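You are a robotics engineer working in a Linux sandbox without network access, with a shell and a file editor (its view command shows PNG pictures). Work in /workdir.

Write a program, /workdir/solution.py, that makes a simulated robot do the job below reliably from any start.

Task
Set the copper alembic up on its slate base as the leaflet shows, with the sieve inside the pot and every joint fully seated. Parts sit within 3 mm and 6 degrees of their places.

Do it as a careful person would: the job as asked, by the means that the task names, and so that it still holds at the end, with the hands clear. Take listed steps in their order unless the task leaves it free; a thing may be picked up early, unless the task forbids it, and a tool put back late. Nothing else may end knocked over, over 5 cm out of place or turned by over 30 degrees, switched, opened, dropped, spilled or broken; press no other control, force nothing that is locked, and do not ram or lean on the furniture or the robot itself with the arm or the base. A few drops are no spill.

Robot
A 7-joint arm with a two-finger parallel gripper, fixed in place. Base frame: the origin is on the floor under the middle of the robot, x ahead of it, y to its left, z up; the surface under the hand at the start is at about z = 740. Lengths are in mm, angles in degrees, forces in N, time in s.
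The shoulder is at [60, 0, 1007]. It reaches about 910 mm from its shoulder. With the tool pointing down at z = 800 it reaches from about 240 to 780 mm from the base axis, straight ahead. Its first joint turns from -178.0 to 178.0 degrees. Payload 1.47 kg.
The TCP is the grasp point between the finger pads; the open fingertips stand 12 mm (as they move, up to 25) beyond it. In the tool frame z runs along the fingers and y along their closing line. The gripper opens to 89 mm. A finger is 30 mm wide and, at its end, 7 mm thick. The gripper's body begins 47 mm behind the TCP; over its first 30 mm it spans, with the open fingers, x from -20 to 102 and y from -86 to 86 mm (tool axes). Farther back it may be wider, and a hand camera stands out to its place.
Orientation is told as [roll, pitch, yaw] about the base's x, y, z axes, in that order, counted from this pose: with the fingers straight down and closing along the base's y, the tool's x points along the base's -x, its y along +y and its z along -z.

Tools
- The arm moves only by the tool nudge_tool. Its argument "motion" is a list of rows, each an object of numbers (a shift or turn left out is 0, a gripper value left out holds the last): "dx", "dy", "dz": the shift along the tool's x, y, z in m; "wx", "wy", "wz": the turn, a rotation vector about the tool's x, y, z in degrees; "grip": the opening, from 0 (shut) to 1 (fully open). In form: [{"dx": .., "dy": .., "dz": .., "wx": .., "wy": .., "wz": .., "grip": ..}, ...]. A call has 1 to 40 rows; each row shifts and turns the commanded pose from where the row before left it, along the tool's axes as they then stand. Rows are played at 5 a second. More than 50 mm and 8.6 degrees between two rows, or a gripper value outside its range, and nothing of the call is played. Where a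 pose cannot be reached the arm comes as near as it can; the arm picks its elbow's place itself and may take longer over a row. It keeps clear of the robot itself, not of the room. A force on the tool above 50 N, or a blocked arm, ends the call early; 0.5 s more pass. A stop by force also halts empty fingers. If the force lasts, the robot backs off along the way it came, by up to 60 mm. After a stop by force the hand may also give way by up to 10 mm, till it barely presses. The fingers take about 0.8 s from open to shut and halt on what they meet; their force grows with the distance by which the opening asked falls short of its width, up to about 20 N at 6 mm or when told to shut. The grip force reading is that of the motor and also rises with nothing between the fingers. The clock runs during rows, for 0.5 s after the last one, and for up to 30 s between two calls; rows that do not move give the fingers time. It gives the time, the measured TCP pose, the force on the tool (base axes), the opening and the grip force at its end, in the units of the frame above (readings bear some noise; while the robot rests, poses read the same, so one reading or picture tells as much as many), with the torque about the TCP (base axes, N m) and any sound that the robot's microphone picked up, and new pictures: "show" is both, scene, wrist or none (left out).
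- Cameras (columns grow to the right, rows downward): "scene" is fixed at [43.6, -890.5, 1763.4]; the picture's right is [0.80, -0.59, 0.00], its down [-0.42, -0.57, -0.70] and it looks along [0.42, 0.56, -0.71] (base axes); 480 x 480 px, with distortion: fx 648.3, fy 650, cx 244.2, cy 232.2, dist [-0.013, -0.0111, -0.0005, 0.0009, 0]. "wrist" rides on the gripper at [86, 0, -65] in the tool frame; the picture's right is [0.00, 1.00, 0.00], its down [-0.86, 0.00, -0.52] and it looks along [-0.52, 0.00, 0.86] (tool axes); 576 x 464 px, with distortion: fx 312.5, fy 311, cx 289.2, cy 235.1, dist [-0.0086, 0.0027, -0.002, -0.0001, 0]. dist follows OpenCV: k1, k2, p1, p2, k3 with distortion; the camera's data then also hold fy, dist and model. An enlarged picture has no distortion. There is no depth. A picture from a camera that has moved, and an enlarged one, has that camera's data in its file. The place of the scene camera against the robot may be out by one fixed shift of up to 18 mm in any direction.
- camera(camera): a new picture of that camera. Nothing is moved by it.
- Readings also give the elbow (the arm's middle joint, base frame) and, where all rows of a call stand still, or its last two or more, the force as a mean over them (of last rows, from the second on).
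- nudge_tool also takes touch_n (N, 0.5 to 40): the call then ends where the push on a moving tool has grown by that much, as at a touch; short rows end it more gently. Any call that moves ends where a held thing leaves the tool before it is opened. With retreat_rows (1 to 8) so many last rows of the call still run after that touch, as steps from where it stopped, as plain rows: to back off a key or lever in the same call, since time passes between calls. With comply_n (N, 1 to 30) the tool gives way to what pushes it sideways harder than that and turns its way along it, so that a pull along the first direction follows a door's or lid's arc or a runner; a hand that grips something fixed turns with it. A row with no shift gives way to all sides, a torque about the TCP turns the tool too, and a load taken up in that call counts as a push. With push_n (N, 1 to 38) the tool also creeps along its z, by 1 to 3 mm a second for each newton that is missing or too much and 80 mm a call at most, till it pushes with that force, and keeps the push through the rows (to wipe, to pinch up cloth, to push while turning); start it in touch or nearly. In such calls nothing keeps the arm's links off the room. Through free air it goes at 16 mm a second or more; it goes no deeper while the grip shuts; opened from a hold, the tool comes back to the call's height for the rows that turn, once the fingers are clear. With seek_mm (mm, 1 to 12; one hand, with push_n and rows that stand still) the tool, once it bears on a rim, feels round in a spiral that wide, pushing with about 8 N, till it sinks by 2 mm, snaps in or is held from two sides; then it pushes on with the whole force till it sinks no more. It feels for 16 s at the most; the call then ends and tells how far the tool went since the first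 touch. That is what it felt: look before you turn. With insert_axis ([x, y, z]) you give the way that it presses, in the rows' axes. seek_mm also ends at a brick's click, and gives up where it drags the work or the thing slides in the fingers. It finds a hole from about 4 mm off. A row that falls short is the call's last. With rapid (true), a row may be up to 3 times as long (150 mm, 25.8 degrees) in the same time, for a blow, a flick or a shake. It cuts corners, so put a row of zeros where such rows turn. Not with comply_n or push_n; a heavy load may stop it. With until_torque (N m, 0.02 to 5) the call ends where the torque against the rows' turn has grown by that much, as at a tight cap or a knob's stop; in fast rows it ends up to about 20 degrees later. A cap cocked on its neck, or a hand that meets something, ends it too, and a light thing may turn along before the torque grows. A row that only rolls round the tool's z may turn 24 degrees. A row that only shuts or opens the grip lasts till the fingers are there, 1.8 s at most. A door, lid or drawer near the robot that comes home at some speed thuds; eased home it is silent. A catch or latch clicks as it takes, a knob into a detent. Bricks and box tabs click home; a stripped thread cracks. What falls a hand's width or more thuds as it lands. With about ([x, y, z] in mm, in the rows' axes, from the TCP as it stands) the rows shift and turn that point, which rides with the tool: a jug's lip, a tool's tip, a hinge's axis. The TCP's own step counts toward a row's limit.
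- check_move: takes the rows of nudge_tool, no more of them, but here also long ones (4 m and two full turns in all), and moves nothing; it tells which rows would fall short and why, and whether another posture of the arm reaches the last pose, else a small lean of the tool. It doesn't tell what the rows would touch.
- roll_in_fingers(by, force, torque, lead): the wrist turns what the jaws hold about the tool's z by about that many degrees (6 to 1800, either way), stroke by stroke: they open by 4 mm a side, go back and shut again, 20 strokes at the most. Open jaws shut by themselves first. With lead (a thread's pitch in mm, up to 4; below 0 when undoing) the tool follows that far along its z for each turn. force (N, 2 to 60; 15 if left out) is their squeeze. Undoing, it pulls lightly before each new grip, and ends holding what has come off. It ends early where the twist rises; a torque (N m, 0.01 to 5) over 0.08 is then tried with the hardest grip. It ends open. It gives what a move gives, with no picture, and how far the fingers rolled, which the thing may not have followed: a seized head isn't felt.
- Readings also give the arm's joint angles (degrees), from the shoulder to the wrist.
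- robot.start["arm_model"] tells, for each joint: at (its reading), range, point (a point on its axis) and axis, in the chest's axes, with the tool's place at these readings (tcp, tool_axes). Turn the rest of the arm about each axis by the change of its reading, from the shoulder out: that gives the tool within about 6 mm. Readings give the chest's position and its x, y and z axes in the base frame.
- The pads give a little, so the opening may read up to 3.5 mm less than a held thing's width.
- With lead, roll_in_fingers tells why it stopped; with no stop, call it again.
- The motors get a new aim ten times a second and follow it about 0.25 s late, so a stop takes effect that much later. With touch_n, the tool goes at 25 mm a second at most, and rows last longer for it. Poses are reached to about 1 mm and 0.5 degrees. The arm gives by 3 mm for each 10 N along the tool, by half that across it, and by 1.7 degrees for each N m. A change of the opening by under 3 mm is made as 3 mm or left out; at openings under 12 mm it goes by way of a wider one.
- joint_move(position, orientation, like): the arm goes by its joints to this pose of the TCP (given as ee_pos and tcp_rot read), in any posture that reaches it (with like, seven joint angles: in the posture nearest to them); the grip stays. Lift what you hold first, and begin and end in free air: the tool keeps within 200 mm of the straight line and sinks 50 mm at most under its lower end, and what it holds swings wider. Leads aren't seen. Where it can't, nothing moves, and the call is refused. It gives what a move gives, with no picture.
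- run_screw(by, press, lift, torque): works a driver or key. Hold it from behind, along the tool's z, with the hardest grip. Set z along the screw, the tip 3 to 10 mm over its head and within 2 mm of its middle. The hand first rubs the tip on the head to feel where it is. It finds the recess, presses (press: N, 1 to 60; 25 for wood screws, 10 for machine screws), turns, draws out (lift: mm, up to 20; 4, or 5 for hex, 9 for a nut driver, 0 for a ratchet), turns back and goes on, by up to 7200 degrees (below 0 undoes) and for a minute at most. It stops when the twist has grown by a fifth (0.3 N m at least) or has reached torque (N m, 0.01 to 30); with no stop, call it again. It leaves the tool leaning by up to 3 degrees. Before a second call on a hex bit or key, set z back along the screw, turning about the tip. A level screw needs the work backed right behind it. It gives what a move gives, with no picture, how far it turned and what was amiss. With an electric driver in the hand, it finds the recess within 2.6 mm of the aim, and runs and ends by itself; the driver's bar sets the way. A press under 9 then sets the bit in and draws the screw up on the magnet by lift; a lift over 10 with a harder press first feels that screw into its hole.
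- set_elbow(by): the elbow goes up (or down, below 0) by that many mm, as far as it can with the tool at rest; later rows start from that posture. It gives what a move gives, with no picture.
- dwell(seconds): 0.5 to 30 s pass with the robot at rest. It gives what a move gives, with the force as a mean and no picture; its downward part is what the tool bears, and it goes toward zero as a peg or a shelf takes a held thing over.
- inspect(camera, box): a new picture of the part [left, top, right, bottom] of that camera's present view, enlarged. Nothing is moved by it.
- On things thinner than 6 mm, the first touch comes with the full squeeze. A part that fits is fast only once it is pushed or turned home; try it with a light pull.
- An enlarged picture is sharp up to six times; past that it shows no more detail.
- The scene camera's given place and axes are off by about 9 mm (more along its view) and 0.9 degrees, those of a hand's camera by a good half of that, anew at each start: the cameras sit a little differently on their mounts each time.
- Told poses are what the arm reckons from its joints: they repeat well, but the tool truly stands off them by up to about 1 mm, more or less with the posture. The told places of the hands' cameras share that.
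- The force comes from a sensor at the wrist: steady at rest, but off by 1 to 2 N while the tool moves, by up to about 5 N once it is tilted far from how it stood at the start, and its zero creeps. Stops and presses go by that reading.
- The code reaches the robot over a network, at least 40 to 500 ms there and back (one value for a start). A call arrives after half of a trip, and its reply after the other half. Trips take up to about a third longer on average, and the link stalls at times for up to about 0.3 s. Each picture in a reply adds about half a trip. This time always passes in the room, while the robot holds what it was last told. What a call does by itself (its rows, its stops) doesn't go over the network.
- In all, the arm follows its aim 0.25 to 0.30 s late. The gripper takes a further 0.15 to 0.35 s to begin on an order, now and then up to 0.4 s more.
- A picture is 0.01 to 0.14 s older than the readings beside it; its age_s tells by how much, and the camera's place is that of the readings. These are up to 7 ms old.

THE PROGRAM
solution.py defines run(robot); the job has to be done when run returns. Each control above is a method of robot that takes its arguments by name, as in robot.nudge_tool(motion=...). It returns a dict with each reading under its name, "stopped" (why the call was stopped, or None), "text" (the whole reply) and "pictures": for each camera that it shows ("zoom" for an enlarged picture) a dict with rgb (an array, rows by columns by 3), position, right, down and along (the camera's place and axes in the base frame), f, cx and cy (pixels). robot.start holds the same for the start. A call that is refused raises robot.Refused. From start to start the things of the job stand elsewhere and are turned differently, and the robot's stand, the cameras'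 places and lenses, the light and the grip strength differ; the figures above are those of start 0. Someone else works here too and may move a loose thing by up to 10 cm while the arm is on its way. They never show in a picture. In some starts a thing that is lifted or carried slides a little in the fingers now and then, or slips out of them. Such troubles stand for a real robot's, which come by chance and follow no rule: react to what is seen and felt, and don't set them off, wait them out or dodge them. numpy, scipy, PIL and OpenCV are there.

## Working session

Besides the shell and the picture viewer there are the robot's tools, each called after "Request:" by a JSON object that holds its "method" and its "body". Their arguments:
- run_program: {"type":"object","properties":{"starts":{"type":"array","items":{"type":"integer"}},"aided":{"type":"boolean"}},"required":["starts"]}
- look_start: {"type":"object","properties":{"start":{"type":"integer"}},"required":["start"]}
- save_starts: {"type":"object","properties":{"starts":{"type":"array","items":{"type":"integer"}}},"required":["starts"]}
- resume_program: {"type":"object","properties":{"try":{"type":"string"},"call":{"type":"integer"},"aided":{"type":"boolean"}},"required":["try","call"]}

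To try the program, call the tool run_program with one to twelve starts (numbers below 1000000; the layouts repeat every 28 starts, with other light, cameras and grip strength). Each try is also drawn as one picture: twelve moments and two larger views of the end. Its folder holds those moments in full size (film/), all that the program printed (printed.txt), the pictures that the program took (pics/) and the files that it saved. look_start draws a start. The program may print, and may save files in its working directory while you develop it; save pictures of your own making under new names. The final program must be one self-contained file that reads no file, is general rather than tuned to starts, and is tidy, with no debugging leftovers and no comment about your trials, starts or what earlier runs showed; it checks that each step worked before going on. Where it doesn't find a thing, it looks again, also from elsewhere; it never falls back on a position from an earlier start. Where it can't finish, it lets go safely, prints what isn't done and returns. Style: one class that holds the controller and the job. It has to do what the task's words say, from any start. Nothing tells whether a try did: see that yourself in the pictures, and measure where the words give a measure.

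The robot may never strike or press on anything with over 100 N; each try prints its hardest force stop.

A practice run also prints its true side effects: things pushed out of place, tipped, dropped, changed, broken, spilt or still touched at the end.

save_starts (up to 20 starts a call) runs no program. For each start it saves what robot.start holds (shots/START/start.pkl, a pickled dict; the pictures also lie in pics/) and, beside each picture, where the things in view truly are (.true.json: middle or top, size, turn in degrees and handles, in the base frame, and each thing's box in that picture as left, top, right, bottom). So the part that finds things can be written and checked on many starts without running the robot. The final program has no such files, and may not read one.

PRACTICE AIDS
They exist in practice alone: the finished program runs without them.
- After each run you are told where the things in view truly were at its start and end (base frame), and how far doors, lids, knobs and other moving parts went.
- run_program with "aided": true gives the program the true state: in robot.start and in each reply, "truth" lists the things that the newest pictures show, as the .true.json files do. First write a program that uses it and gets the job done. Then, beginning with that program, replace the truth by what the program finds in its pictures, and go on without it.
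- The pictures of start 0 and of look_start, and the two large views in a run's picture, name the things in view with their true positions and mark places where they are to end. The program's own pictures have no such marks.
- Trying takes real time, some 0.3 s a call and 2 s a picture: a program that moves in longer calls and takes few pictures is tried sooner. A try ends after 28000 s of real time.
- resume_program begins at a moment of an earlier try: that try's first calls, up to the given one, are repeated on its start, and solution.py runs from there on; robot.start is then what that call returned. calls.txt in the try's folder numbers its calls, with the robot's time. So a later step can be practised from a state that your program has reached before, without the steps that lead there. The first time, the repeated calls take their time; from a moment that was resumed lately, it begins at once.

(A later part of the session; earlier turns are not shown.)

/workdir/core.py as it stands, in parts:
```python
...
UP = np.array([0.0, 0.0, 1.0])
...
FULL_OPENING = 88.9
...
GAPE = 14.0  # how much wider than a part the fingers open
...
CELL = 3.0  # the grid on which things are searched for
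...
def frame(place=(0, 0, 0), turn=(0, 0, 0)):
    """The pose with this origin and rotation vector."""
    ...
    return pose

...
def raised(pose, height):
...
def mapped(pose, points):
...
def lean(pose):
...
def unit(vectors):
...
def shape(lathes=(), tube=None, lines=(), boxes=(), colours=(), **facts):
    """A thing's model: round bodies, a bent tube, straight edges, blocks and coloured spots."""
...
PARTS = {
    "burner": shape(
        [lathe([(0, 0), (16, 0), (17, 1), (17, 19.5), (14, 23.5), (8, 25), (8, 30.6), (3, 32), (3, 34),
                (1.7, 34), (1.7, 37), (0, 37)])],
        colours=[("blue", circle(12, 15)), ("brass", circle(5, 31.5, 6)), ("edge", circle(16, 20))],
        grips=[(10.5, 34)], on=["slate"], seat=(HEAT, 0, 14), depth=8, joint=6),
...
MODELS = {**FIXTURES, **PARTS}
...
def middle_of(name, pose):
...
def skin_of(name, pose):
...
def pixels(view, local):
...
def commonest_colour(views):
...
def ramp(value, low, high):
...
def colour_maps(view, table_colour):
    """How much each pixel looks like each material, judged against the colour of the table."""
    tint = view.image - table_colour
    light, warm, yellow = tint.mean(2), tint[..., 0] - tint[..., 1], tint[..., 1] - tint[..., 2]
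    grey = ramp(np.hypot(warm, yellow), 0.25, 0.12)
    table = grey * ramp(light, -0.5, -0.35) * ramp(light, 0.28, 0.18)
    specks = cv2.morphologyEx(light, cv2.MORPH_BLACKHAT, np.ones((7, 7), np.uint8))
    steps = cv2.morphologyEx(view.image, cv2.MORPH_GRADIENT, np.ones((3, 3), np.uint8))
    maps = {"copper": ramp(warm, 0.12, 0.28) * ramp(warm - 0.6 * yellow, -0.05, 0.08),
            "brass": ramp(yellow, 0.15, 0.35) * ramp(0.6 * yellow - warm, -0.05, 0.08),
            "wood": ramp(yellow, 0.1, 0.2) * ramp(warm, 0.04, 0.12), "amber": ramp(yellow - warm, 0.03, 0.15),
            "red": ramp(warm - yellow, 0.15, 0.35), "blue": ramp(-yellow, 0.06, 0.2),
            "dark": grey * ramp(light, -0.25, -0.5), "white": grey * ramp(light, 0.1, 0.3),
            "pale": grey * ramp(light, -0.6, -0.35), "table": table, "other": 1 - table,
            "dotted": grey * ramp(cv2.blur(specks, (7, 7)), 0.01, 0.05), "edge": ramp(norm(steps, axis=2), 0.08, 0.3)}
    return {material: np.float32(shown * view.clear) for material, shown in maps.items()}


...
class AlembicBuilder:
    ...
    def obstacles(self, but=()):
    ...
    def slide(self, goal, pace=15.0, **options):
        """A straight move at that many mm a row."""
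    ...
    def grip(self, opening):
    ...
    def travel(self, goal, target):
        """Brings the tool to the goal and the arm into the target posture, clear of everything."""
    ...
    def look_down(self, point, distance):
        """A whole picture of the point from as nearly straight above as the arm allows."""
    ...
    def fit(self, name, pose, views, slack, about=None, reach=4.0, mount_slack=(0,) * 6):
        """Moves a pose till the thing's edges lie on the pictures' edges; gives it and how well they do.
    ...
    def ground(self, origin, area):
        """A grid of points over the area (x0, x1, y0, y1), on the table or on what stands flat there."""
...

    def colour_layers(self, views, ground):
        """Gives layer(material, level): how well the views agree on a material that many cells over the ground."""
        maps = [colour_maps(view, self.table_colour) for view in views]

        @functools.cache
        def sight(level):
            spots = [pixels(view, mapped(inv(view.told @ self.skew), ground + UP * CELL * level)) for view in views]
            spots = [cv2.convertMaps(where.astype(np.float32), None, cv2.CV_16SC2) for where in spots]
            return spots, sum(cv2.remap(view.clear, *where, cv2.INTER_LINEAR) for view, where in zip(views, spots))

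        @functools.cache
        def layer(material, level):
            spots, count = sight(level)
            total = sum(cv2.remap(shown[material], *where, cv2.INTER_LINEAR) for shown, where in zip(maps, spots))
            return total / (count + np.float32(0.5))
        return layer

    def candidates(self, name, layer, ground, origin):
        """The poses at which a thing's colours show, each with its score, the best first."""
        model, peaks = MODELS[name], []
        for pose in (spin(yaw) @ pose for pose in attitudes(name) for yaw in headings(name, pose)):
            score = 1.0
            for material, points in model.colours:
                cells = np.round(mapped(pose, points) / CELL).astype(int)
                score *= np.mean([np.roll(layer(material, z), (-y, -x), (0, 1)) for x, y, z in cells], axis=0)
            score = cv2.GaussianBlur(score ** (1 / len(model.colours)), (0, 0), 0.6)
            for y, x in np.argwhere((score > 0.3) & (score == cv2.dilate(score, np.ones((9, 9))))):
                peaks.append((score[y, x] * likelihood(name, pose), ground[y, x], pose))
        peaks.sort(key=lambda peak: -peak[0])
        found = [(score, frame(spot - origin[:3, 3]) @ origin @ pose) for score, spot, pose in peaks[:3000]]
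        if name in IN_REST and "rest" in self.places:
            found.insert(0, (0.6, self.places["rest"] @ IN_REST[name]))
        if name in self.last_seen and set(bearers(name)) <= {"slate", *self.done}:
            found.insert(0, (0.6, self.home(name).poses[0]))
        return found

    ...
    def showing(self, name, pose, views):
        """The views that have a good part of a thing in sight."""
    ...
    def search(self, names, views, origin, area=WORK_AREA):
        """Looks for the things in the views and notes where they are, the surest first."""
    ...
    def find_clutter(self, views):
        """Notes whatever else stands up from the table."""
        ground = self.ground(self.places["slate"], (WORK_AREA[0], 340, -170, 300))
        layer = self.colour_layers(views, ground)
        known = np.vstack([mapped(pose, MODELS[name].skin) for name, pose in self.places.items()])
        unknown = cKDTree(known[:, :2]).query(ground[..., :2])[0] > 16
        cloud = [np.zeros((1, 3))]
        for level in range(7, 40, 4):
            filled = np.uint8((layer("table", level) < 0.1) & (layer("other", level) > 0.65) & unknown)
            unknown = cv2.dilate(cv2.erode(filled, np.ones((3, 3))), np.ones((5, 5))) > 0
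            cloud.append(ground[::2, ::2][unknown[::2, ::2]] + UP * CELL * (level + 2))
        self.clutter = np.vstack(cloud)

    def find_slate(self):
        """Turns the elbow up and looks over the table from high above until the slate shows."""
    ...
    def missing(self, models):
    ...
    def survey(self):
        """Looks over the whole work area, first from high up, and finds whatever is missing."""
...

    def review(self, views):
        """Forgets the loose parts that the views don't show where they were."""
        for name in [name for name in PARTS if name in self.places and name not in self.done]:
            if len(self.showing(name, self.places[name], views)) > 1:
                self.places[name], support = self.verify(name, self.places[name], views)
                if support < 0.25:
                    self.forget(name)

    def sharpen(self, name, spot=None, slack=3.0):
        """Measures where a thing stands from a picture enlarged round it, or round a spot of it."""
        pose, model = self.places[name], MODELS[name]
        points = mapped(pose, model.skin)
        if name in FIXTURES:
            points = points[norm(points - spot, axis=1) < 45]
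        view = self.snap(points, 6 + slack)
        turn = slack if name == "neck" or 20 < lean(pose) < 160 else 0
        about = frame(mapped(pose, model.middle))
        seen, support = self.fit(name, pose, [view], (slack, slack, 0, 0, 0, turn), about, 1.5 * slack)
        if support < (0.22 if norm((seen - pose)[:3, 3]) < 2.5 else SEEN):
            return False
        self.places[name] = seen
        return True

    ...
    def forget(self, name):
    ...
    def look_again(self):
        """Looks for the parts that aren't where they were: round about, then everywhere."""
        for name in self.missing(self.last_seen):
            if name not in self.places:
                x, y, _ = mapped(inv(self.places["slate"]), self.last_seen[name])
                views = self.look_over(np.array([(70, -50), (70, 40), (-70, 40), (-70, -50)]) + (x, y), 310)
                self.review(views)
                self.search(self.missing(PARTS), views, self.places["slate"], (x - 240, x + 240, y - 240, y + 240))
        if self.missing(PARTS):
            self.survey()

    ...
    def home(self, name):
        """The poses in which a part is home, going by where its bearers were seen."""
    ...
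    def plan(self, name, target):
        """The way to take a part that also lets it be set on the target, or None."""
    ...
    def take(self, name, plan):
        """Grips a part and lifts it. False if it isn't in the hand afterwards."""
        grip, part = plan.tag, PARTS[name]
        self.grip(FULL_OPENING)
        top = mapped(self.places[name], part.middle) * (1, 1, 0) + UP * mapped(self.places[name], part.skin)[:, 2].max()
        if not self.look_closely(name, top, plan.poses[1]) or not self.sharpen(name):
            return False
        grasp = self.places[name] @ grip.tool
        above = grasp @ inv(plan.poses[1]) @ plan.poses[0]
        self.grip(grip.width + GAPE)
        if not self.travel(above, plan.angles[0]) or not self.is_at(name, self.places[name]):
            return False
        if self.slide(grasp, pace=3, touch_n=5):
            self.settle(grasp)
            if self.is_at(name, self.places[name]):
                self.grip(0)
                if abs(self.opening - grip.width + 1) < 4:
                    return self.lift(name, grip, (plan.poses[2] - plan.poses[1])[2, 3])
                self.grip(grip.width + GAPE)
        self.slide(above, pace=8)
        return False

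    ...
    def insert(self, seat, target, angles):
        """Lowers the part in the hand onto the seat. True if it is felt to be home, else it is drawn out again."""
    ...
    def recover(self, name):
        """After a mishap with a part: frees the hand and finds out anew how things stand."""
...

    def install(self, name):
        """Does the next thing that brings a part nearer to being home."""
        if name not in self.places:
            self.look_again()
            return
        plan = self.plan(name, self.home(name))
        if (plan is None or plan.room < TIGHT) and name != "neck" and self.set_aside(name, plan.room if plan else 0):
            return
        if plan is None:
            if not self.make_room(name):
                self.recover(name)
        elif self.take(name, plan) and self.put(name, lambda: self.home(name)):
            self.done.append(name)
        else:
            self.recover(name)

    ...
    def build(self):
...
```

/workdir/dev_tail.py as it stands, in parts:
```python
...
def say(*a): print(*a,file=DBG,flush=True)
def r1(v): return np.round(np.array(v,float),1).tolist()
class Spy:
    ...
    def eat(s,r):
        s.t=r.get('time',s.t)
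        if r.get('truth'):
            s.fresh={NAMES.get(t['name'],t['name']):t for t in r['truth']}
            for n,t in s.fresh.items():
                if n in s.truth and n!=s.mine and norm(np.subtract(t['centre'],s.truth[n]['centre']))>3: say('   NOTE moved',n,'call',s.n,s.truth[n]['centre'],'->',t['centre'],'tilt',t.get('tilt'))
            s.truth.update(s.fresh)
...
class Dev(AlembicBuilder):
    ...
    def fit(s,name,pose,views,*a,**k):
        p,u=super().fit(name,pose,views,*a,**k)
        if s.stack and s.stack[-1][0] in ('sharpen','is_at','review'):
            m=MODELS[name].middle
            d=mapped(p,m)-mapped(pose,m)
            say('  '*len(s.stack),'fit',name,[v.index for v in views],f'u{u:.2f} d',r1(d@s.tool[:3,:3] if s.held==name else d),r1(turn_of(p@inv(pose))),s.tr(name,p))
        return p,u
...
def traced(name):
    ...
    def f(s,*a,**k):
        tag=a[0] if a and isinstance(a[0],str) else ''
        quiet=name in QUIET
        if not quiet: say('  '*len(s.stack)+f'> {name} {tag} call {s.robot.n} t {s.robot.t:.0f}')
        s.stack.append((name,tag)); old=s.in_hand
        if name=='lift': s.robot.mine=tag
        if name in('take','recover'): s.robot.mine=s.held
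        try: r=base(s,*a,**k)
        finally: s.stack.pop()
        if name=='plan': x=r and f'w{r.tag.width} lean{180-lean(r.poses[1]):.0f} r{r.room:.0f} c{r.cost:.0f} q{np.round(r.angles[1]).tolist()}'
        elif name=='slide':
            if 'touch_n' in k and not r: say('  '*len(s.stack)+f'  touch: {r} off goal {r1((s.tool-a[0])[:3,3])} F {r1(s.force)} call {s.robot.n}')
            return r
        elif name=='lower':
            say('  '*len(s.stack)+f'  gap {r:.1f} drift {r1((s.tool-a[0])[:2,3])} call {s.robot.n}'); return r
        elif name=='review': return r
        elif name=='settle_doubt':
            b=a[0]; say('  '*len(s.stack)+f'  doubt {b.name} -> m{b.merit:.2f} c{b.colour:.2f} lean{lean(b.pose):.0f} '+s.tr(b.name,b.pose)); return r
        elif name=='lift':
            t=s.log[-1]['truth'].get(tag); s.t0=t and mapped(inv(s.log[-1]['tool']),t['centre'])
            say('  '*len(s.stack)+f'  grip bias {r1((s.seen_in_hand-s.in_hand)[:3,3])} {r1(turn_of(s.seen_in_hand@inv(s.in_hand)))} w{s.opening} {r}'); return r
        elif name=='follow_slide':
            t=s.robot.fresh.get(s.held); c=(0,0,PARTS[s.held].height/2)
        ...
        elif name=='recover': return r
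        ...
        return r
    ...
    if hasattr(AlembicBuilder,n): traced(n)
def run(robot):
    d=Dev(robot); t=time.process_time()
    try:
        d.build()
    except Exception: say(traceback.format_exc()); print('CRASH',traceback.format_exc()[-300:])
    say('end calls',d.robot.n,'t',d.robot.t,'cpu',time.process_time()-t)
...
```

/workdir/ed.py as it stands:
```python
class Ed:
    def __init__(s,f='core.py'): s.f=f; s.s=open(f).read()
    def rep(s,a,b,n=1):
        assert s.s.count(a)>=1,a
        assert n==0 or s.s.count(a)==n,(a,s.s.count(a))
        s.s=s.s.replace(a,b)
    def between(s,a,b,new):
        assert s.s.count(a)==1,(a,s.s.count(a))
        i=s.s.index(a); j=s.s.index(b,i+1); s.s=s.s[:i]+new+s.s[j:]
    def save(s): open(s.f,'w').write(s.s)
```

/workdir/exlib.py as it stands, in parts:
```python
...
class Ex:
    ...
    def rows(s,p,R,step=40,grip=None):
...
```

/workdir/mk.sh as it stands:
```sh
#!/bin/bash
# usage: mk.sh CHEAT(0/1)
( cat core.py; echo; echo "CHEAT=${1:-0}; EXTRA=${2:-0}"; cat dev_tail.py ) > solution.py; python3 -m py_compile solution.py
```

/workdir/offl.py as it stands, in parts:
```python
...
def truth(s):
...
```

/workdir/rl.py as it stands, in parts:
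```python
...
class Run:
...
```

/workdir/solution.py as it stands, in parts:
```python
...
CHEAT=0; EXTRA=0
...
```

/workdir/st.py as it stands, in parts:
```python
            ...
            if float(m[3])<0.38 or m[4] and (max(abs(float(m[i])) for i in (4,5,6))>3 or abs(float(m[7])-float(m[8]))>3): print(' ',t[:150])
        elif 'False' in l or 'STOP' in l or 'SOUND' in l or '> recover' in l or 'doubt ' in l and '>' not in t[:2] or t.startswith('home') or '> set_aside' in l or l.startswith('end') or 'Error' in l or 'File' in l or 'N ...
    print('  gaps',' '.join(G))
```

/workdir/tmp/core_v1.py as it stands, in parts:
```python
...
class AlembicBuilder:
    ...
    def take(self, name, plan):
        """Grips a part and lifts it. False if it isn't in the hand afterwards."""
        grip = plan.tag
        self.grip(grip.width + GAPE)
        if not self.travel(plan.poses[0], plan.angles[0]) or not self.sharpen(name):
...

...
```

```bash
cd /workdir && cp core.py tmp/core_v3.py && cat > tmp/mem.py <<'EOF'
import sys,time,resource
sys.path.insert(0,'/workdir')
from rl import *
r=Run('runs/015_start9'); V=r.survey(); b=r.b
b.places={k:r.end[k] for k in ('slate','rest','leaflet')}; b.held=None
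b.table_colour=commonest_colour(V[:4]); b.settle_doubt=lambda best,trials,c: setattr(best,'doubtful',False)
print('rss before',resource.getrusage(resource.RUSAGE_SELF).ru_maxrss/1e3)
t=time.time(); b.search(b.missing(MODELS),V,b.places['slate']); print(time.time()-t); t=time.time(); b.find_clutter(V); print(time.time()-t,len(b.clutter))
print({k:np.round(middle_of(k,p)).tolist() for k,p in b.places.items()})
print('rss',resource.getrusage(resource.RUSAGE_SELF).ru_maxrss/1e3)
EOF
OMP_NUM_THREADS=1 python3 tmp/mem.py
python3 - <<'EOF'
from ed import Ed
e=Ed()
e.rep('''    """How much each pixel looks like each material, judged against the colour of the table."""''','''    """How much (0 to 255) each pixel looks like each material, judged against the colour of the table."""''')
e.rep('''            "dotted": grey * ramp(cv2.blur(specks, (7, 7)), 0.01, 0.05), "edge": ramp(norm(steps, axis=2), 0.08, 0.3)}
    return {material: np.float32(shown * view.clear) for material, shown in maps.items()}''','''            "dotted": grey * ramp(cv2.blur(specks, (7, 7)), 0.01, 0.05),
            "edge": ramp(norm(steps, axis=2), 0.08, 0.3), "anything": 1}
    return {material: np.uint8(255 * shown * view.clear) for material, shown in maps.items()}''')
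e.between('    def colour_layers(','    def candidates(','''    def colour_layers(self, views, ground):
        """Gives layer(level): for each material, how well (0 to 255) the views agree on it so many cells up."""
        maps = [colour_maps(view, self.table_colour) for view in views]

        @functools.cache
        def layer(level):
            sums = collections.defaultdict(lambda: np.zeros(ground.shape[:2], np.float32))
            for view, shown in zip(views, maps):
                where = pixels(view, mapped(inv(view.told @ self.skew), ground + UP * CELL * level))
                where = cv2.convertMaps(np.float32(where), None, cv2.CV_16SC2)
                for material, image in shown.items():
                    sums[material] += cv2.remap(image, *where, cv2.INTER_LINEAR)
            return {material: np.uint8(255 * total / (sums["anything"] + 128)) for material, total in sums.items()}
        return layer

''')
e.rep('''                score *= np.mean([np.roll(layer(material, z), (-y, -x), (0, 1)) for x, y, z in cells], axis=0)
''','''                shifted = [np.roll(layer(z)[material], (-y, -x), (0, 1)) for x, y, z in cells]
                score *= np.mean(shifted, axis=0, dtype=np.float32) / 255
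''')
e.rep('''(layer("table", level) < 0.1) & (layer("other", level) > 0.65)''','''(layer(level)["table"] < 25) & (layer(level)["other"] > 165)''')
e.rep('''        self.grip(FULL_OPENING)
        top = mapped(self.places[name], part.middle) * (1, 1, 0) + UP * mapped(self.places[name], part.skin)[:, 2].max()
''','''        self.grip(grip.width + GAPE)
        top = middle_of(name, self.places[name]) * (1, 1, 0) + UP * skin_of(name, self.places[name])[:, 2].max()
''')
e.rep('''        grip, part = plan.tag, PARTS[name]
''','''        grip = plan.tag
''')
e.rep('''        self.grip(grip.width + GAPE)
        if not self.travel(above''','''        if not self.travel(above''')
e.save()
EOF
OMP_NUM_THREADS=1 python3 tmp/mem.py
```

```text
rss before 179.276
22.27607488632202
0.44585156440734863 1748
{'slate': [353.0, 369.0, 757.0], 'rest': [549.0, 210.0, 788.0], 'leaflet': [535.0, 601.0, 869.0], 'stand': [111.0, 629.0, 773.0], 'dome': [327.0, 590.0, 769.0], 'thermometer': [649.0, 233.0, 757.0], 'sieve': [528.0, 100.0, 756.0], 'jar': [11.0, 718.0, 760.0], 'pot': [139.0, 518.0, 774.0], 'column': [371.0, 506.0, 763.0], 'stove': [239.0, 299.0, 766.0], 'receiver': [437.0, 126.0, 760.0], 'bucket': [328.0, 222.0, 776.0], 'coil': [590.0, 320.0, 764.0], 'burner': [13.0, 583.0, 757.0], 'neck': [570.0, 231.0, 802.0]}
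rss 714.88
rss before 179.792
22.26744794845581
0.699908971786499 1739
{'slate': [353.0, 369.0, 757.0], 'rest': [549.0, 210.0, 788.0], 'leaflet': [535.0, 601.0, 869.0], 'stand': [111.0, 629.0, 773.0], 'dome': [327.0, 590.0, 769.0], 'thermometer': [649.0, 233.0, 757.0], 'sieve': [528.0, 100.0, 756.0], 'jar': [11.0, 718.0, 760.0], 'pot': [139.0, 518.0, 774.0], 'column': [371.0, 506.0, 763.0], 'stove': [239.0, 299.0, 766.0], 'receiver': [437.0, 126.0, 760.0], 'bucket': [328.0, 222.0, 776.0], 'coil': [590.0, 320.0, 764.0], 'burner': [13.0, 583.0, 757.0], 'neck': [570.0, 231.0, 802.0]}
rss 403.988
```

```bash
cd /workdir && grep -H "NOTE moved" runs/01[2-5]*/dbg.txt | grep -v "side panel" | cut -c1-170 | awk -F: '{c[$1]++; if (c[$1]<=4) print}' | head -50; cat runs/015_start6/printed.txt | tail -5; tail -3 runs/015_start6/dbg.txt; tail -3 runs/015_start6/calls.txt | cut -c1-200
```

```text
runs/015_start0/dbg.txt:   NOTE moved column call 385 [610.0, 46.0, 763.0] -> [639.0, 111.0, 763.0] tilt 0
runs/015_start0/dbg.txt:   NOTE moved column call 386 [639.0, 111.0, 763.0] -> [649.0, 134.0, 763.0] tilt 0
runs/015_start0/dbg.txt:   NOTE moved dome call 483 [709.0, 40.0, 774.0] -> [709.0, 40.0, 769.0] tilt 0
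runs/015_start13/dbg.txt:   NOTE moved column call 491 [231.0, 712.0, 763.0] -> [204.0, 622.0, 763.0] tilt 0
runs/015_start17/dbg.txt:   NOTE moved pot call 82 [280.0, 389.0, 774.0] -> [338.0, 349.0, 774.0] tilt 0
runs/015_start9/dbg.txt:   NOTE moved burner call 126 [13.0, 582.0, 758.0] -> [8.0, 583.0, 759.0] tilt 0
> survey  call 32 t 60
   found leaflet m0.57 x0.00 e0 lean0 
   found rest m0.31 x0.10 e0 lean0 
74 126.3 s nudge_tool
75 127.8 s nudge_tool
76 127.9 s inspect
```

```bash
cd /workdir && python3 - <<'EOF'
from ed import Ed
e=Ed()
e.rep('''            guesses = np.r_[np.zeros((1, free.sum())), self.random.normal(size=(1500 if level else 0, free.sum())) @ scatter.T]
            cells = np.clip(guesses @ rows.T * 10 + 20.5, 0, 40).astype(int)
            merit = ndimage.gaussian_filter1d(strength, 1.0, axis=1)[np.arange(len(rows)), cells].mean(1)
''','''            guesses = self.random.normal(size=(1500 if level else 1, free.sum())) @ scatter.T
            guesses[0] = 0
            some = np.arange(0, len(rows), len(rows) // 1200 + 1)
            cells = np.clip(guesses @ rows[some].T * 10 + 20.5, 0, 40).astype(int)
            merit = ndimage.gaussian_filter1d(strength, 1.0, axis=1)[some, cells].mean(1)
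''')
e.save()
EOF
OMP_NUM_THREADS=1 python3 tmp/mem.py
cat > t29.py <<'EOF'
import sys,collections
from rl import *
rng=np.random.default_rng(1)
T=collections.defaultdict(list); F=collections.defaultdict(list)
for d in sys.argv[1:]:
    r=Run(d); V=r.survey(); b=r.b; nxt=[l for l in r.L if l['stack'] and l['stack'][0][0] in('install','set_aside')][0]
    b.held=None
    for n,p in nxt['places'].items():
        if n not in PARTS: continue
        b.places=dict(nxt['places'])
        for v in b.showing(n,p,V):
            far=norm(v.told[:3,3]-p[:3,3])
            if far<330 or far>560: continue
            _,u=b.fit(n,p,[v],(2,2,0,0,0,0),reach=4); T[n].append(u)
            for _ in range(20):
                a=rng.uniform(0,6.28); q=frame(np.array([np.cos(a),np.sin(a),0])*rng.uniform(30,100))@p
                if cKDTree(b.obstacles(but=[n])[:,:2]).query(skin_of(n,q)[:,:2])[0].min()>5 and b.showing(n,q,[v]):
                    _,u=b.fit(n,q,[v],(2,2,0,0,0,0),reach=4); F[n].append(u); break
for n in T: print(f'{n:12s} n{len(T[n])} true',np.percentile(T[n],[0,5,20,50]).round(2),'false',np.percentile(F[n],[50,80,95,100]).round(2) if F[n] else '')
EOF
OMP_NUM_THREADS=1 python3 t29.py runs/015_start{0,9,11,13,15} runs/014_start{4,5,6,7,8}
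```

```text
rss before 179.612
20.481071710586548
0.7339105606079102 1739
{'slate': [353.0, 369.0, 757.0], 'rest': [549.0, 210.0, 788.0], 'leaflet': [535.0, 601.0, 869.0], 'stand': [111.0, 629.0, 773.0], 'dome': [327.0, 590.0, 769.0], 'thermometer': [649.0, 233.0, 757.0], 'sieve': [528.0, 100.0, 756.0], 'jar': [11.0, 718.0, 760.0], 'pot': [139.0, 518.0, 774.0], 'column': [371.0, 506.0, 763.0], 'stove': [239.0, 299.0, 766.0], 'receiver': [437.0, 126.0, 760.0], 'bucket': [328.0, 222.0, 776.0], 'coil': [590.0, 320.0, 764.0], 'burner': [13.0, 583.0, 757.0], 'neck': [570.0, 231.0, 802.0]}
rss 307.28
thermometer  n42 true [0.43 0.45 0.49 0.56] false [0.03 0.07 0.09 0.18]
stand        n42 true [0.49 0.53 0.55 0.59] false [0.05 0.07 0.11 0.22]
column       n49 true [0.41 0.45 0.49 0.55] false [0.05 0.06 0.08 0.22]
dome         n46 true [0.45 0.48 0.49 0.52] false [0.04 0.07 0.08 0.09]
pot          n52 true [0.31 0.43 0.48 0.53] false [0.05 0.08 0.13 0.17]
stove        n45 true [0.41 0.53 0.56 0.58] false [0.06 0.08 0.22 0.28]
receiver     n46 true [0.27 0.31 0.4  0.44] false [0.02 0.07 0.1  0.3 ]
bucket       n37 true [0.28 0.32 0.4  0.48] false [0.06 0.08 0.12 0.15]
burner       n54 true [0.22 0.29 0.37 0.44] false [0.02 0.04 0.07 0.12]
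neck         n27 true [0.46 0.46 0.51 0.55] false [0.03 0.07 0.08 0.09]
coil         n35 true [0.33 0.34 0.36 0.41] false [0.06 0.1  0.15 0.16]
sieve        n49 true [0.17 0.29 0.36 0.5 ] false [0.03 0.06 0.08 0.1 ]
```

```bash
cd /workdir && for d in runs/01[2-5]*; do echo "$d: $(grep -c '> install' $d/dbg.txt) $(grep -E 'left the tool|SOUND' $d/dbg.txt | cut -c1-110 | head -3 | tr '\n' '|') $(grep -E '> recover' $d/dbg.txt | awk '{print $3}' | tr '\n' ' ')"; done; for s in 0 11 13 15 17; do echo == $s; grep -B6 -A1 '> recover' runs/015_start$s/dbg.txt | cut -c1-150 | grep -v "side panel"; done | head -90
```

```text
runs/012_start1: 0  
runs/012_start10: 0  
runs/012_start14: 0  
runs/012_start16: 0  
runs/012_start18: 0  
runs/012_start23: 0  
runs/012_start26: 0  
runs/012_start3: 0  
runs/012_start5: 0  
runs/012_start7: 0  
runs/013_start1: 12    STOP 340 nudge_tool stopped in row 6: the held thing left the tool; the commanded pose is now the measured | 
runs/013_start10: 12  
runs/014_start0: 2  
runs/014_start4: 12    STOP 208 nudge_tool stopped in row 9: the held thing left the tool; the commanded pose is now the measured | 
runs/014_start5: 12  
runs/014_start6: 2  
runs/014_start7: 12    STOP 417 nudge_tool stopped in row 7: the held thing left the tool; the commanded pose is now the measured | 
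runs/014_start8: 12  
runs/015_start0: 14    STOP 482 nudge_tool stopped in row 8: the held thing left the tool; the commanded pose is now the measured | column dome 
runs/015_start11: 12  
runs/015_start12: 0  
runs/015_start13: 15    STOP 277 nudge_tool stopped in row 4: the held thing left the tool; the commanded pose is now the measured |   STOP 443 nudge_tool stopped in row 6: the held thing left the tool; the commanded pose is now the measured | bucket column column 
runs/015_start15: 12  
runs/015_start17: 13  pot 
runs/015_start6: 0  
runs/015_start9: 13  burner 
== 0
       fit column [91] u0.41 d [0.1, 0.6, 0.0] [0.0, 0.0, -0.0] err [0.1, 0.1, -0.0] tilt 0.0/0
   NOTE moved column call 385 [610.0, 46.0, 763.0] -> [639.0, 111.0, 763.0] tilt 0
   NOTE moved column call 386 [639.0, 111.0, 763.0] -> [649.0, 134.0, 763.0] tilt 0
       fit column [92] u0.03 d [-0.0, 0.0, 0.0] [0.0, -0.0, 0.0] err [-39.0, -87.9, 0.0] tilt 0.0/0
    < is_at column False w62.6
  < take column False w62.6
  > recover column call 387 t 746
    > check_towers  call 390 t 753
--
      slid [-0.0, -0.0, -0.0] [-0.0, -0.0, 0.0] view 115 true [-0.7, -0.4, 0.2] err [-0.1, -0.6, 0.2] tilt 0.1/0
   STOP 482 nudge_tool stopped in row 8: the held thing left the tool; the commanded pose is now the measured one F [-0.6, 0.4, 0.5] w 0.0
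        < travel  False w0.0
      < look_closely column False w0.0
    < sight_bearers dome False w0.0
  < put dome False w0.0
  > recover dome call 482 t 937
   NOTE moved dome call 483 [709.0, 40.0, 774.0] -> [709.0, 40.0, 769.0] tilt 0
== 11
== 13
      slid [0.0, -0.0, -0.0] [-0.0, 0.0, 0.0] view 67 true [-0.6, 0.0, -0.1] err [0.5, 0.2, -0.1] tilt 0.1/0
   STOP 277 nudge_tool stopped in row 4: the held thing left the tool; the commanded pose is now the measured one F [-0.2, -0.3, 0.0] w 0.0
        < travel  False w0.0
      < look_closely stand False w0.0
    < sight_bearers bucket False w0.0
  < put bucket False w0.0
  > recover bucket call 277 t 482
      touch: False off goal [-0.8, -0.8, -12.5] F [-0.3, -0.1, 0.0] call 278
--
      slid [-0.0, 0.0, 0.0] [-0.0, -0.0, -0.0] view 105 true [-0.9, 0.5, 0.0] err [0.5, 0.5, 0.2] tilt 0.0/0
   STOP 443 nudge_tool stopped in row 6: the held thing left the tool; the commanded pose is now the measured one F [-0.3, -0.5, -1.1] w 0.0
        < travel  False w0.0
      < look_closely pot False w0.0
    < sight_bearers column False w0.0
  < put column False w0.0
  > recover column call 443 t 835
    > check_towers  call 446 t 842
--
       fit column [116] u0.51 d [-0.1, -0.8, 0.0] [0.0, 0.0, -0.0] err [-0.2, 0.6, 0.0] tilt 0.0/0
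   NOTE moved column call 491 [231.0, 712.0, 763.0] -> [204.0, 622.0, 763.0] tilt 0
       fit column [117] u0.01 d [-0.0, -0.0, -0.0] [0.0, -0.0, 0.0] err [26.8, 90.6, -0.0] tilt 0.0/0
    < is_at column False w62.8
  < take column False w62.8
  > recover column call 493 t 950
== 15
== 17
> install pot call 230 t 433
  < plan pot w48.5 lean0 r112 c0 q[61.0, 9.0, -0.0, 133.0, -0.0, 38.0, -59.0] w88.7
  > take pot call 230 t 433
       fit pot [56] u0.02 d [1.4, -0.3, 0.0] [0.0, 0.0, 0.0] err [-57.3, 39.0, 0.0] tilt 0.0/0
    < sharpen pot False w88.7
  < take pot False w88.7
  > recover pot call 235 t 441
    > check_towers  call 238 t 448
```

```bash
cd /workdir && for d in 013_start1 014_start4 014_start7; do echo == $d; grep -B5 -A9 'left the tool' runs/$d/dbg.txt | cut -c1-170; done; grep -h -i -E "side|dropp|slip" runs/015_start13/printed.txt runs/015_start0/printed.txt | head; ls runs/015_start13
```

```text
== 013_start1
       fit coil [78] u0.44 d [0.1, -0.2, 0.0] [0.0, -0.0, 0.2] err [0.3, 0.0, 1.0] tilt 90.3/90
       fit coil [79] u0.51 d [0.9, 0.0, -1.7] [0.4, -0.0, 0.3] err [1.2, 0.1, -0.7] tilt 90.5/90
       fit coil [80] u0.46 d [0.8, -0.7, -1.0] [0.3, -0.1, 0.0] err [1.1, -0.6, -0.0] tilt 90.5/90
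       fit coil [81] u0.44 d [-1.0, -0.3, 1.0] [0.2, 0.1, 0.2] err [1.2, -0.6, 0.0] tilt 90.5/90
       fit coil [81] u0.43 d [-0.0, -0.0, 0.0] [0.1, 0.0, 0.0] err [1.2, -0.6, 0.0] tilt 90.6/90
   STOP 340 nudge_tool stopped in row 6: the held thing left the tool; the commanded pose is now the measured one F [0.3, 0.0, 0.2] w 0.0
  < take coil False w0.0
  > look_again coil call 340 t 604
       fit neck [83, 84] u0.62 d [-0.5, 1.8, -0.0] [0.0, 0.0, -0.1] err [-0.1, 1.3, -0.8] tilt 0.0/0
     found coil m0.27 x0.18 e1 lean91 
  < look_again coil True w88.8
  < plan coil w18 lean1 r14 c28 q[3.0, 55.0, 0.0, 65.0, 1.0, 60.0, -129.0] w88.8
  > take coil call 354 t 626
       fit coil [86] u0.44 d [0.5, -0.4, 0.0] [-0.0, -0.0, -0.1] err [1.0, -1.0, 0.5] tilt 90.7/90
       fit coil [87] u0.52 d [-0.1, -0.2, -1.3] [0.5, 0.3, -0.1] err [0.9, -1.2, -0.8] tilt 91.3/90
== 014_start4
  < plan stove w59 lean0 r38 c0 q[-10.0, 34.0, 0.0, 100.0, 0.0, 46.0, 111.0] w88.8
  > take stove call 190 t 319
       fit stove [46] u0.72 d [-0.6, 0.6, 0.0] [0.0, 0.0, 0.0] err [0.6, 0.6, 0.3] tilt 0.0/0
       fit stove [47] u0.70 d [0.6, -0.2, 0.3] [0.5, -0.2, -0.0] err [1.2, 0.4, 0.6] tilt 0.5/0
       fit stove [48] u0.71 d [0.8, -0.1, 0.2] [0.4, -0.2, -0.0] err [1.4, 0.4, 0.5] tilt 0.4/0
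   STOP 208 nudge_tool stopped in row 9: the held thing left the tool; the commanded pose is now the measured one F [0.4, 0.4, 0.5] w 38.0
      grip bias [-0.6, -0.9, -0.3] [0.2, -0.4, -0.0] w38.0 False
  < take stove False w38.0
  > look_again stove call 208 t 344
       fit sieve [50, 53] u0.57 d [0.5, 0.5, -0.0] [0.0, 0.0, 0.0] err [0.4, 1.5, 0.3] tilt 0.0/0
       fit coil [50, 51] u0.43 d [-0.7, -1.1, -0.9] [1.8, -22.4, -0.1] err [0.3, -1.2, -0.4] tilt 89.2/90
       fit thermometer [50, 53] u0.46 d [0.5, 1.2, -0.0] [0.0, 0.0, 0.0] err [1.8, 2.1, 0.3] tilt 0.0/0
     found stove m0.39 x0.00 e2 lean0 
  < look_again stove True w88.8
  < plan stove w59 lean0 r32 c0 q[-9.0, 33.0, 0.0, 102.0, 0.0, 45.0, 111.0] w88.8
== 014_start7
  < plan dome w18.2 lean0 r66 c0 q[73.0, 37.0, 0.0, 92.0, 0.0, 51.0, -122.0] w88.9
  > take dome call 399 t 727
       fit dome [94] u0.65 d [0.0, -0.1, 0.0] [0.0, 0.0, 0.0] err [-0.2, 0.8, -0.1] tilt 0.0/0
       fit dome [95] u0.74 d [0.7, 0.4, -1.2] [-0.2, 0.4, -0.0] err [0.4, 1.2, -1.3] tilt 0.4/0
       fit dome [96] u0.76 d [0.7, 0.4, -0.6] [-0.2, 0.2, -0.0] err [0.5, 1.2, -0.7] tilt 0.3/0
   STOP 417 nudge_tool stopped in row 7: the held thing left the tool; the commanded pose is now the measured one F [0.3, -0.8, -1.2] w 0.0
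      grip bias [-0.5, 0.8, 0.4] [0.1, 0.0, -0.0] w0.0 False
  < take dome False w0.0
  > look_again dome call 417 t 755
     found dome m0.44 x0.00 e0 lean0 
  < look_again dome True w88.9
  < plan dome w18.2 lean0 r68 c0 q[72.0, 35.0, -0.0, 94.0, -0.0, 50.0, -108.0] w88.9
  > take dome call 432 t 777
       fit dome [102] u0.68 d [-0.1, 0.7, 0.0] [0.0, 0.0, 0.0] err [0.2, 1.0, -0.1] tilt 0.0/0
       fit dome [103] u0.72 d [1.0, 0.1, -1.3] [-0.1, 0.4, -0.0] err [1.2, 1.1, -1.4] tilt 0.4/0
calls.txt
dbg.txt
film
film.png
log.pkl
pics
printed.txt
solution.py
```

```bash
cd /workdir && python3 - <<'EOF'
from ed import Ed
e=Ed()
e.between('    def review(self, views):','    def sharpen(','''    def review(self, views):
        """Forgets the loose parts that the views don't show where they were, and names them."""
        gone = []
        for name in [name for name in PARTS if name in self.places and name not in self.done]:
            shown = self.showing(name, self.places[name], views)
            if shown and self.fit(name, self.places[name], shown, (2, 2, 0, 0, 0, 0))[1] < 0.22:
                self.forget(name)
                gone.append(name)
        return gone

''')
e.rep('''        if name not in self.places:
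            self.look_again()
            return
        plan = self.plan(name, self.home(name))
''','''        if name not in self.places or self.review(self.look_down(self.way_of(name), 430)):
            self.look_again()
        if name not in self.places:
            return
        plan = self.plan(name, self.home(name))
''')
e.rep('''    def install(self, name):''','''    def way_of(self, name):
        """A spot on a loose part's way to the slate."""
        return 0.7 * middle_of(name, self.places[name]) + 0.3 * self.places["slate"][:3, 3]

    def install(self, name):''')
e.save()
e=Ed('dev_tail.py')
e.rep('''if n in s.truth and n!=s.mine and''','''if n in MODELS and n in s.truth and n!=s.mine and''')
e.rep('''        elif name=='review': return r
''','''        elif name=='review':
            if r: say('  '*len(s.stack)+f'  NOTE review gone {r} view {len(s.log)-1}')
            return r
''')
e.rep('''in ('sharpen','is_at','review'):''','''in ('sharpen','is_at') or s.stack and s.stack[-1][0]=='review' and u<0.25:''')
e.rep('''def run(robot):
    d=Dev(robot); t=time.process_time()
    try:
        d.build()
''','''def drop(d,name,rng):
    plan=d.plan(name,d.home(name))
    if not plan: say('NOTE no plan',name); return False
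    h=rng.uniform(18,45); side=0
    if rng.random()<0.4: h=45; side=rng.uniform(5,50)
    plan.poses[2]=raised(plan.poses[1],h)
    if not d.take(name,plan): d.recover(name); return False
    if side:
        to=unit((d.places['slate'][:3,3]-d.tool[:3,3])*(1,1,0))
        d.slide(frame(to*side+UP*side*0.5)@d.aim)
    d.robot.nudge_tool(motion=[{'grip':min((d.held_width+8)/FULL_OPENING,1)}]); d.grip(0)
    d.held=None; d.last_seen[name]=d.tool[:3,3]
    d.recover(name)
    t=d.robot.truth.get(name); p=d.places.get(name)
    say(f'DROP {name} h{h:.0f} side{side:.0f} true {r1(mapped(inv(d.places["slate"]),t["centre"]))} tilt {t["tilt"]} in rest frame {r1(mapped(inv(d.places["rest"]),t["centre"]))} view {len(d.log)-1} found', None if p is None else (r1(mapped(p,(0,0,PARTS[name].height/2))-t['centre']),round(lean(p))))
    return True
def drops(d):
    rng=np.random.default_rng(int(abs(d.tool[0,3])*100))
    d.find_slate(); d.survey()
    for name in DROPS:
        if name in d.places: drop(d,name,rng)
DROPS={1:['thermometer','neck','sieve','receiver','burner']}.get(CHEAT)
def run(robot):
    d=Dev(robot); t=time.process_time()
    try:
        if DROPS: drops(d)
        else: d.build()
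''')
e.save()
EOF
sed -i "s/or 'NOTE' in l: print(' ',t\[:170\])/or 'NOTE' in l or 'DROP' in l: print(' ',t[:170])/" st.py; ./mk.sh 1
```

```text
(no output)
```

Request:
{"method": "run_program", "body": {"starts": [19,21,22,24,25,6], "aided": true}}

```text
start 19: the program ran to its end; ended at 1511 s after 675 calls; force stops 0; side effects: none; picture: runs/016_start19/film.png
truly, at the start (base frame, mm): spirit burner middle [240.0, 646.0, 758.0], turned -2.0 degrees; glass receiver middle [572.0, 113.0, 760.0], turned 77.0 degrees; black stove middle [180.0, 421.0, 766.0], turned 7.0 degrees; brass stand middle [169.0, 716.0, 773.0], turned -176.0 degrees; copper pot middle [103.0, 521.0, 774.0], turned 128.0 degrees; plant sieve middle [485.0, 231.0, 756.0], turned -65.0 degrees; copper column middle [70.0, 622.0, 763.0], turned 34.0 degrees; onion dome middle [368.0, 587.0, 769.0], turned -25.0 degrees; cooling bucket middle [456.0, 154.0, 776.0], turned 27.0 degrees; cooling coil middle [335.0, 269.0, 763.0], turned 150.0 degrees; swan neck middle [605.0, 265.0, 803.0], turned -45.0 degrees; dial thermometer middle [533.0, 389.0, 757.0], turned -173.0 degrees; blue capped bottle middle [-38.0, 632.0, 777.0], turned -45.0 degrees; orange capped bottle middle [-83.0, 677.0, 777.0], turned -45.0 degrees; pink capped bottle middle [7.0, 677.0, 777.0], turned -45.0 degrees; white capped bottle middle [-127.0, 721.0, 777.0], turned -45.0 degrees
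truly, at the end (base frame, mm): spirit burner middle [240.0, 646.0, 758.0], turned -2.0 degrees; glass receiver middle [571.0, 114.0, 760.0], turned 77.0 degrees; black stove middle [180.0, 421.0, 766.0], turned 7.0 degrees; brass stand middle [169.0, 716.0, 773.0], turned -176.0 degrees; copper pot middle [103.0, 521.0, 774.0], turned 128.0 degrees; plant sieve middle [425.0, 261.0, 753.0], turned -111.0 degrees; copper column middle [70.0, 622.0, 763.0], turned 34.0 degrees; onion dome middle [368.0, 587.0, 769.0], turned -25.0 degrees; cooling bucket middle [456.0, 154.0, 776.0], turned 27.0 degrees; cooling coil middle [335.0, 269.0, 763.0], turned 150.0 degrees; swan neck middle [544.0, 315.0, 791.0], turned -45.0 degrees; dial thermometer middle [499.0, 400.0, 751.0], turned -149.0 degrees; slate alembic base middle [389.0, 403.0, 751.0], turned -45.0 degrees; alembic leaflet middle [627.0, 583.0, 873.0], turned -44.0 degrees; pink capped bottle middle [7.0, 677.0, 777.0], turned -45.0 degrees; blue capped bottle middle [-38.0, 632.0, 777.0], turned -45.0 degrees

start 21: the program ran to its end; ended at 931 s after 492 calls; force stops 0; side effects: none; picture: runs/016_start21/film.png
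truly, at the start (base frame, mm): spirit burner middle [230.0, 548.0, 758.0], turned -1.0 degrees; glass receiver middle [401.0, 250.0, 760.0], turned -133.0 degrees; black stove middle [297.0, 314.0, 766.0], turned 32.0 degrees; brass stand middle [208.0, 702.0, 773.0], turned -155.0 degrees; copper pot middle [202.0, 457.0, 774.0], turned -45.0 degrees; plant sieve middle [552.0, 455.0, 756.0], turned -72.0 degrees; copper column middle [310.0, 498.0, 763.0], turned -33.0 degrees; onion dome middle [350.0, 616.0, 769.0], turned -40.0 degrees; cooling bucket middle [556.0, 15.0, 776.0], turned 171.0 degrees; cooling coil middle [581.0, 120.0, 763.0], turned 15.0 degrees; swan neck middle [675.0, 195.0, 803.0], turned -45.0 degrees; dial thermometer middle [747.0, 225.0, 757.0], turned -139.0 degrees; slate alembic base middle [460.0, 332.0, 751.0], turned -45.0 degrees
truly, at the end (base frame, mm): spirit burner middle [215.0, 538.0, 758.0], turned 5.0 degrees; glass receiver middle [401.0, 250.0, 760.0], turned -140.0 degrees; black stove middle [297.0, 314.0, 766.0], turned 32.0 degrees; brass stand middle [208.0, 702.0, 773.0], turned -155.0 degrees; plant sieve middle [568.0, 489.0, 756.0], turned -82.0 degrees; copper column middle [310.0, 498.0, 763.0], turned -33.0 degrees; onion dome middle [350.0, 616.0, 769.0], turned -40.0 degrees; cooling bucket middle [556.0, 15.0, 776.0], turned 171.0 degrees; cooling coil middle [581.0, 120.0, 763.0], turned 15.0 degrees; swan neck middle [615.0, 243.0, 791.0], turned -45.0 degrees; dial thermometer middle [717.0, 237.0, 757.0], turned -136.0 degrees; slate alembic base middle [460.0, 332.0, 751.0], turned -45.0 degrees; alembic leaflet middle [701.0, 544.0, 873.0], turned -41.0 degrees

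start 22: the program ran to its end; ended at 687 s after 364 calls; force stops 0; side effects: none; picture: runs/016_start22/film.png
truly, at the start (base frame, mm): spirit burner middle [123.0, 589.0, 758.0], turned 144.0 degrees; glass receiver middle [608.0, 12.0, 760.0], turned 180.0 degrees; black stove middle [253.0, 263.0, 766.0], turned 174.0 degrees; brass stand middle [260.0, 465.0, 773.0], turned -111.0 degrees; copper pot middle [153.0, 381.0, 774.0], turned 20.0 degrees; plant sieve middle [457.0, 396.0, 756.0], turned -42.0 degrees; copper column middle [363.0, 589.0, 763.0], turned 133.0 degrees; onion dome middle [244.0, 637.0, 769.0], turned -76.0 degrees; cooling bucket middle [472.0, 88.0, 776.0], turned -87.0 degrees; cooling coil middle [657.0, 221.0, 763.0], turned -114.0 degrees; swan neck middle [640.0, 159.0, 803.0], turned -45.0 degrees; dial thermometer middle [576.0, 289.0, 757.0], turned -155.0 degrees; slate alembic base middle [424.0, 297.0, 751.0], turned -45.0 degrees
truly, at the end (base frame, mm): spirit burner middle [124.0, 591.0, 758.0], turned 147.0 degrees; glass receiver middle [607.0, 12.0, 760.0], turned 180.0 degrees; black stove middle [253.0, 263.0, 766.0], turned 174.0 degrees; brass stand middle [260.0, 465.0, 773.0], turned -111.0 degrees; copper pot middle [153.0, 381.0, 774.0], turned 20.0 degrees; plant sieve middle [455.0, 395.0, 756.0], turned -39.0 degrees; copper column middle [363.0, 589.0, 763.0], turned 133.0 degrees; onion dome middle [244.0, 637.0, 769.0], turned -76.0 degrees; cooling bucket middle [472.0, 88.0, 776.0], turned -87.0 degrees; cooling coil middle [657.0, 221.0, 763.0], turned -114.0 degrees; swan neck middle [639.0, 159.0, 803.0], turned -45.0 degrees; dial thermometer middle [586.0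, 307.0, 757.0], turned 148.0 degrees; pink capped bottle middle [42.0, 571.0, 777.0], turned -45.0 degrees; coffee bean jar middle [81.0, 647.0, 760.0], turned -45.0 degrees; black capped bottle middle [-2.0, 616.0, 777.0], turned -45.0 degrees; blue capped bottle middle [-3.0, 526.0, 777.0], turned -45.0 degrees

start 24: the program ran to its end; ended at 1191 s after 582 calls; force stops 0; side effects: none; picture: runs/016_start24/film.png
truly, at the start (base frame, mm): spirit burner middle [259.0, 476.0, 758.0], turned -113.0 degrees; glass receiver middle [654.0, 92.0, 760.0], turned -148.0 degrees; black stove middle [152.0, 531.0, 766.0], turned 79.0 degrees; brass stand middle [426.0, 734.0, 773.0], turned -62.0 degrees; copper pot middle [430.0, 575.0, 774.0], turned 36.0 degrees; plant sieve middle [352.0, 346.0, 756.0], turned 114.0 degrees; copper column middle [300.0, 407.0, 763.0], turned 41.0 degrees; onion dome middle [279.0, 586.0, 769.0], turned -66.0 degrees; cooling bucket middle [467.0, 227.0, 776.0], turned 18.0 degrees; cooling coil middle [579.0, 459.0, 763.0], turned -138.0 degrees; swan neck middle [711.0, 230.0, 803.0], turned -45.0 degrees; dial thermometer middle [598.0, 164.0, 757.0], turned -128.0 degrees; slate alembic base middle [495.0, 368.0, 751.0], turned -45.0 degrees
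truly, at the end (base frame, mm): spirit burner middle [257.0, 476.0, 758.0], turned -118.0 degrees; glass receiver middle [654.0, 92.0, 760.0], turned -147.0 degrees; black stove middle [152.0, 531.0, 766.0], turned 79.0 degrees; brass stand middle [426.0, 734.0, 773.0], turned -62.0 degrees; copper pot middle [430.0, 575.0, 774.0], turned 36.0 degrees; plant sieve middle [350.0, 338.0, 756.0], turned 125.0 degrees; copper column middle [300.0, 407.0, 763.0], turned 41.0 degrees; onion dome middle [279.0, 586.0, 769.0], turned -66.0 degrees; cooling bucket middle [467.0, 227.0, 776.0], turned 18.0 degrees; cooling coil middle [579.0, 459.0, 763.0], turned -138.0 degrees; swan neck middle [657.0, 274.0, 796.0], turned -45.0 degrees; dial thermometer middle [616.0, 153.0, 757.0], turned -112.0 degrees; slate alembic base middle [495.0, 368.0, 751.0], turned -45.0 degrees

start 25: the program ran to its end; ended at 811 s after 386 calls; force stops 0; side effects: none; picture: runs/016_start25/film.png
truly, at the start (base frame, mm): spirit burner middle [462.0, 502.0, 758.0], turned -90.0 degrees; glass receiver middle [675.0, 107.0, 760.0], turned 13.0 degrees; black stove middle [333.0, 407.0, 766.0], turned -33.0 degrees; brass stand middle [377.0, 612.0, 773.0], turned -81.0 degrees; copper pot middle [276.0, 490.0, 774.0], turned 143.0 degrees; plant sieve middle [614.0, 411.0, 756.0], turned -147.0 degrees; copper column middle [567.0, 471.0, 763.0], turned 78.0 degrees; onion dome middle [393.0, 300.0, 769.0], turned -59.0 degrees; cooling bucket middle [616.0, 47.0, 776.0], turned -171.0 degrees; cooling coil middle [546.0, 184.0, 763.0], turned 37.0 degrees; swan neck middle [746.0, 194.0, 803.0], turned -45.0 degrees; dial thermometer middle [699.0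, 352.0, 757.0], turned -164.0 degrees; slate alembic base middle [530.0, 332.0, 751.0], turned -45.0 degrees; alembic leaflet middle [707.0, 598.0, 873.0], turned -38.0 degrees
truly, at the end (base frame, mm): spirit burner middle [468.0, 519.0, 758.0], turned -95.0 degrees; glass receiver middle [675.0, 108.0, 760.0], turned 33.0 degrees; black stove middle [333.0, 407.0, 766.0], turned -33.0 degrees; brass stand middle [377.0, 612.0, 773.0], turned -81.0 degrees; copper pot middle [276.0, 490.0, 774.0], turned 143.0 degrees; plant sieve middle [588.0, 391.0, 756.0], turned -142.0 degrees; copper column middle [567.0, 471.0, 763.0], turned 78.0 degrees; onion dome middle [393.0, 300.0, 769.0], turned -59.0 degrees; cooling bucket middle [616.0, 47.0, 776.0], turned -171.0 degrees; cooling coil middle [546.0, 184.0, 763.0], turned 37.0 degrees; swan neck middle [744.0, 193.0, 809.0], turned -47.0 degrees; dial thermometer middle [709.0, 333.0, 757.0], turned -141.0 degrees; alembic leaflet middle [707.0, 598.0, 873.0], turned -38.0 degrees; slate alembic base middle [530.0, 332.0, 751.0], turned -45.0 degrees; coffee bean jar middle [187.0, 682.0, 760.0], turned -45.0 degrees; pink capped bottle middle [148.0, 607.0, 777.0], turned -45.0 degrees

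start 6: the program ran to its end; ended at 523 s after 272 calls; force stops 0; side effects: none; picture: runs/016_start6/film.png
truly, at the start (base frame, mm): spirit burner middle [397.0, 430.0, 758.0], turned 33.0 degrees; glass receiver middle [610.0, -48.0, 760.0], turned -121.0 degrees; black stove middle [320.0, 305.0, 766.0], turned -60.0 degrees; brass stand middle [279.0, 448.0, 773.0], turned -1.0 degrees; copper pot middle [276.0, 661.0, 774.0], turned -151.0 degrees; plant sieve middle [520.0, 437.0, 756.0], turned -164.0 degrees; copper column middle [648.0, 342.0, 763.0], turned 46.0 degrees; onion dome middle [188.0, 487.0, 769.0], turned 118.0 degrees; cooling bucket middle [663.0, 1.0, 776.0], turned -61.0 degrees; cooling coil middle [531.0, 34.0, 763.0], turned -3.0 degrees; swan neck middle [711.0, 159.0, 803.0], turned -45.0 degrees; dial thermometer middle [681.0, 272.0, 757.0], turned -87.0 degrees; slate alembic base middle [495.0, 297.0, 751.0], turned -45.0 degrees
truly, at the end (base frame, mm): spirit burner middle [398.0, 430.0, 758.0], turned 34.0 degrees; glass receiver middle [576.0, -10.0, 760.0], turned -116.0 degrees; black stove middle [320.0, 305.0, 766.0], turned -60.0 degrees; brass stand middle [279.0, 448.0, 773.0], turned -1.0 degrees; copper pot middle [276.0, 661.0, 774.0], turned -151.0 degrees; plant sieve middle [507.0, 392.0, 756.0], turned -163.0 degrees; copper column middle [648.0, 342.0, 763.0], turned 46.0 degrees; onion dome middle [188.0, 487.0, 769.0], turned 118.0 degrees; cooling bucket middle [663.0, 1.0, 776.0], turned -61.0 degrees; cooling coil middle [531.0, 34.0, 763.0], turned -3.0 degrees; swan neck middle [710.0, 159.0, 811.0], turned -45.0 degrees; dial thermometer middle [681.0, 272.0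, 757.0], turned -85.0 degrees; slate alembic base middle [495.0, 297.0, 751.0], turned -45.0 degrees; pink capped bottle middle [113.0, 571.0, 777.0], turned -45.0 degrees; coffee bean jar middle [152.0, 647.0, 760.0], turned -45.0 degrees; blue capped bottle middle [68.0, 526.0, 777.0], turned -45.0 degrees
```

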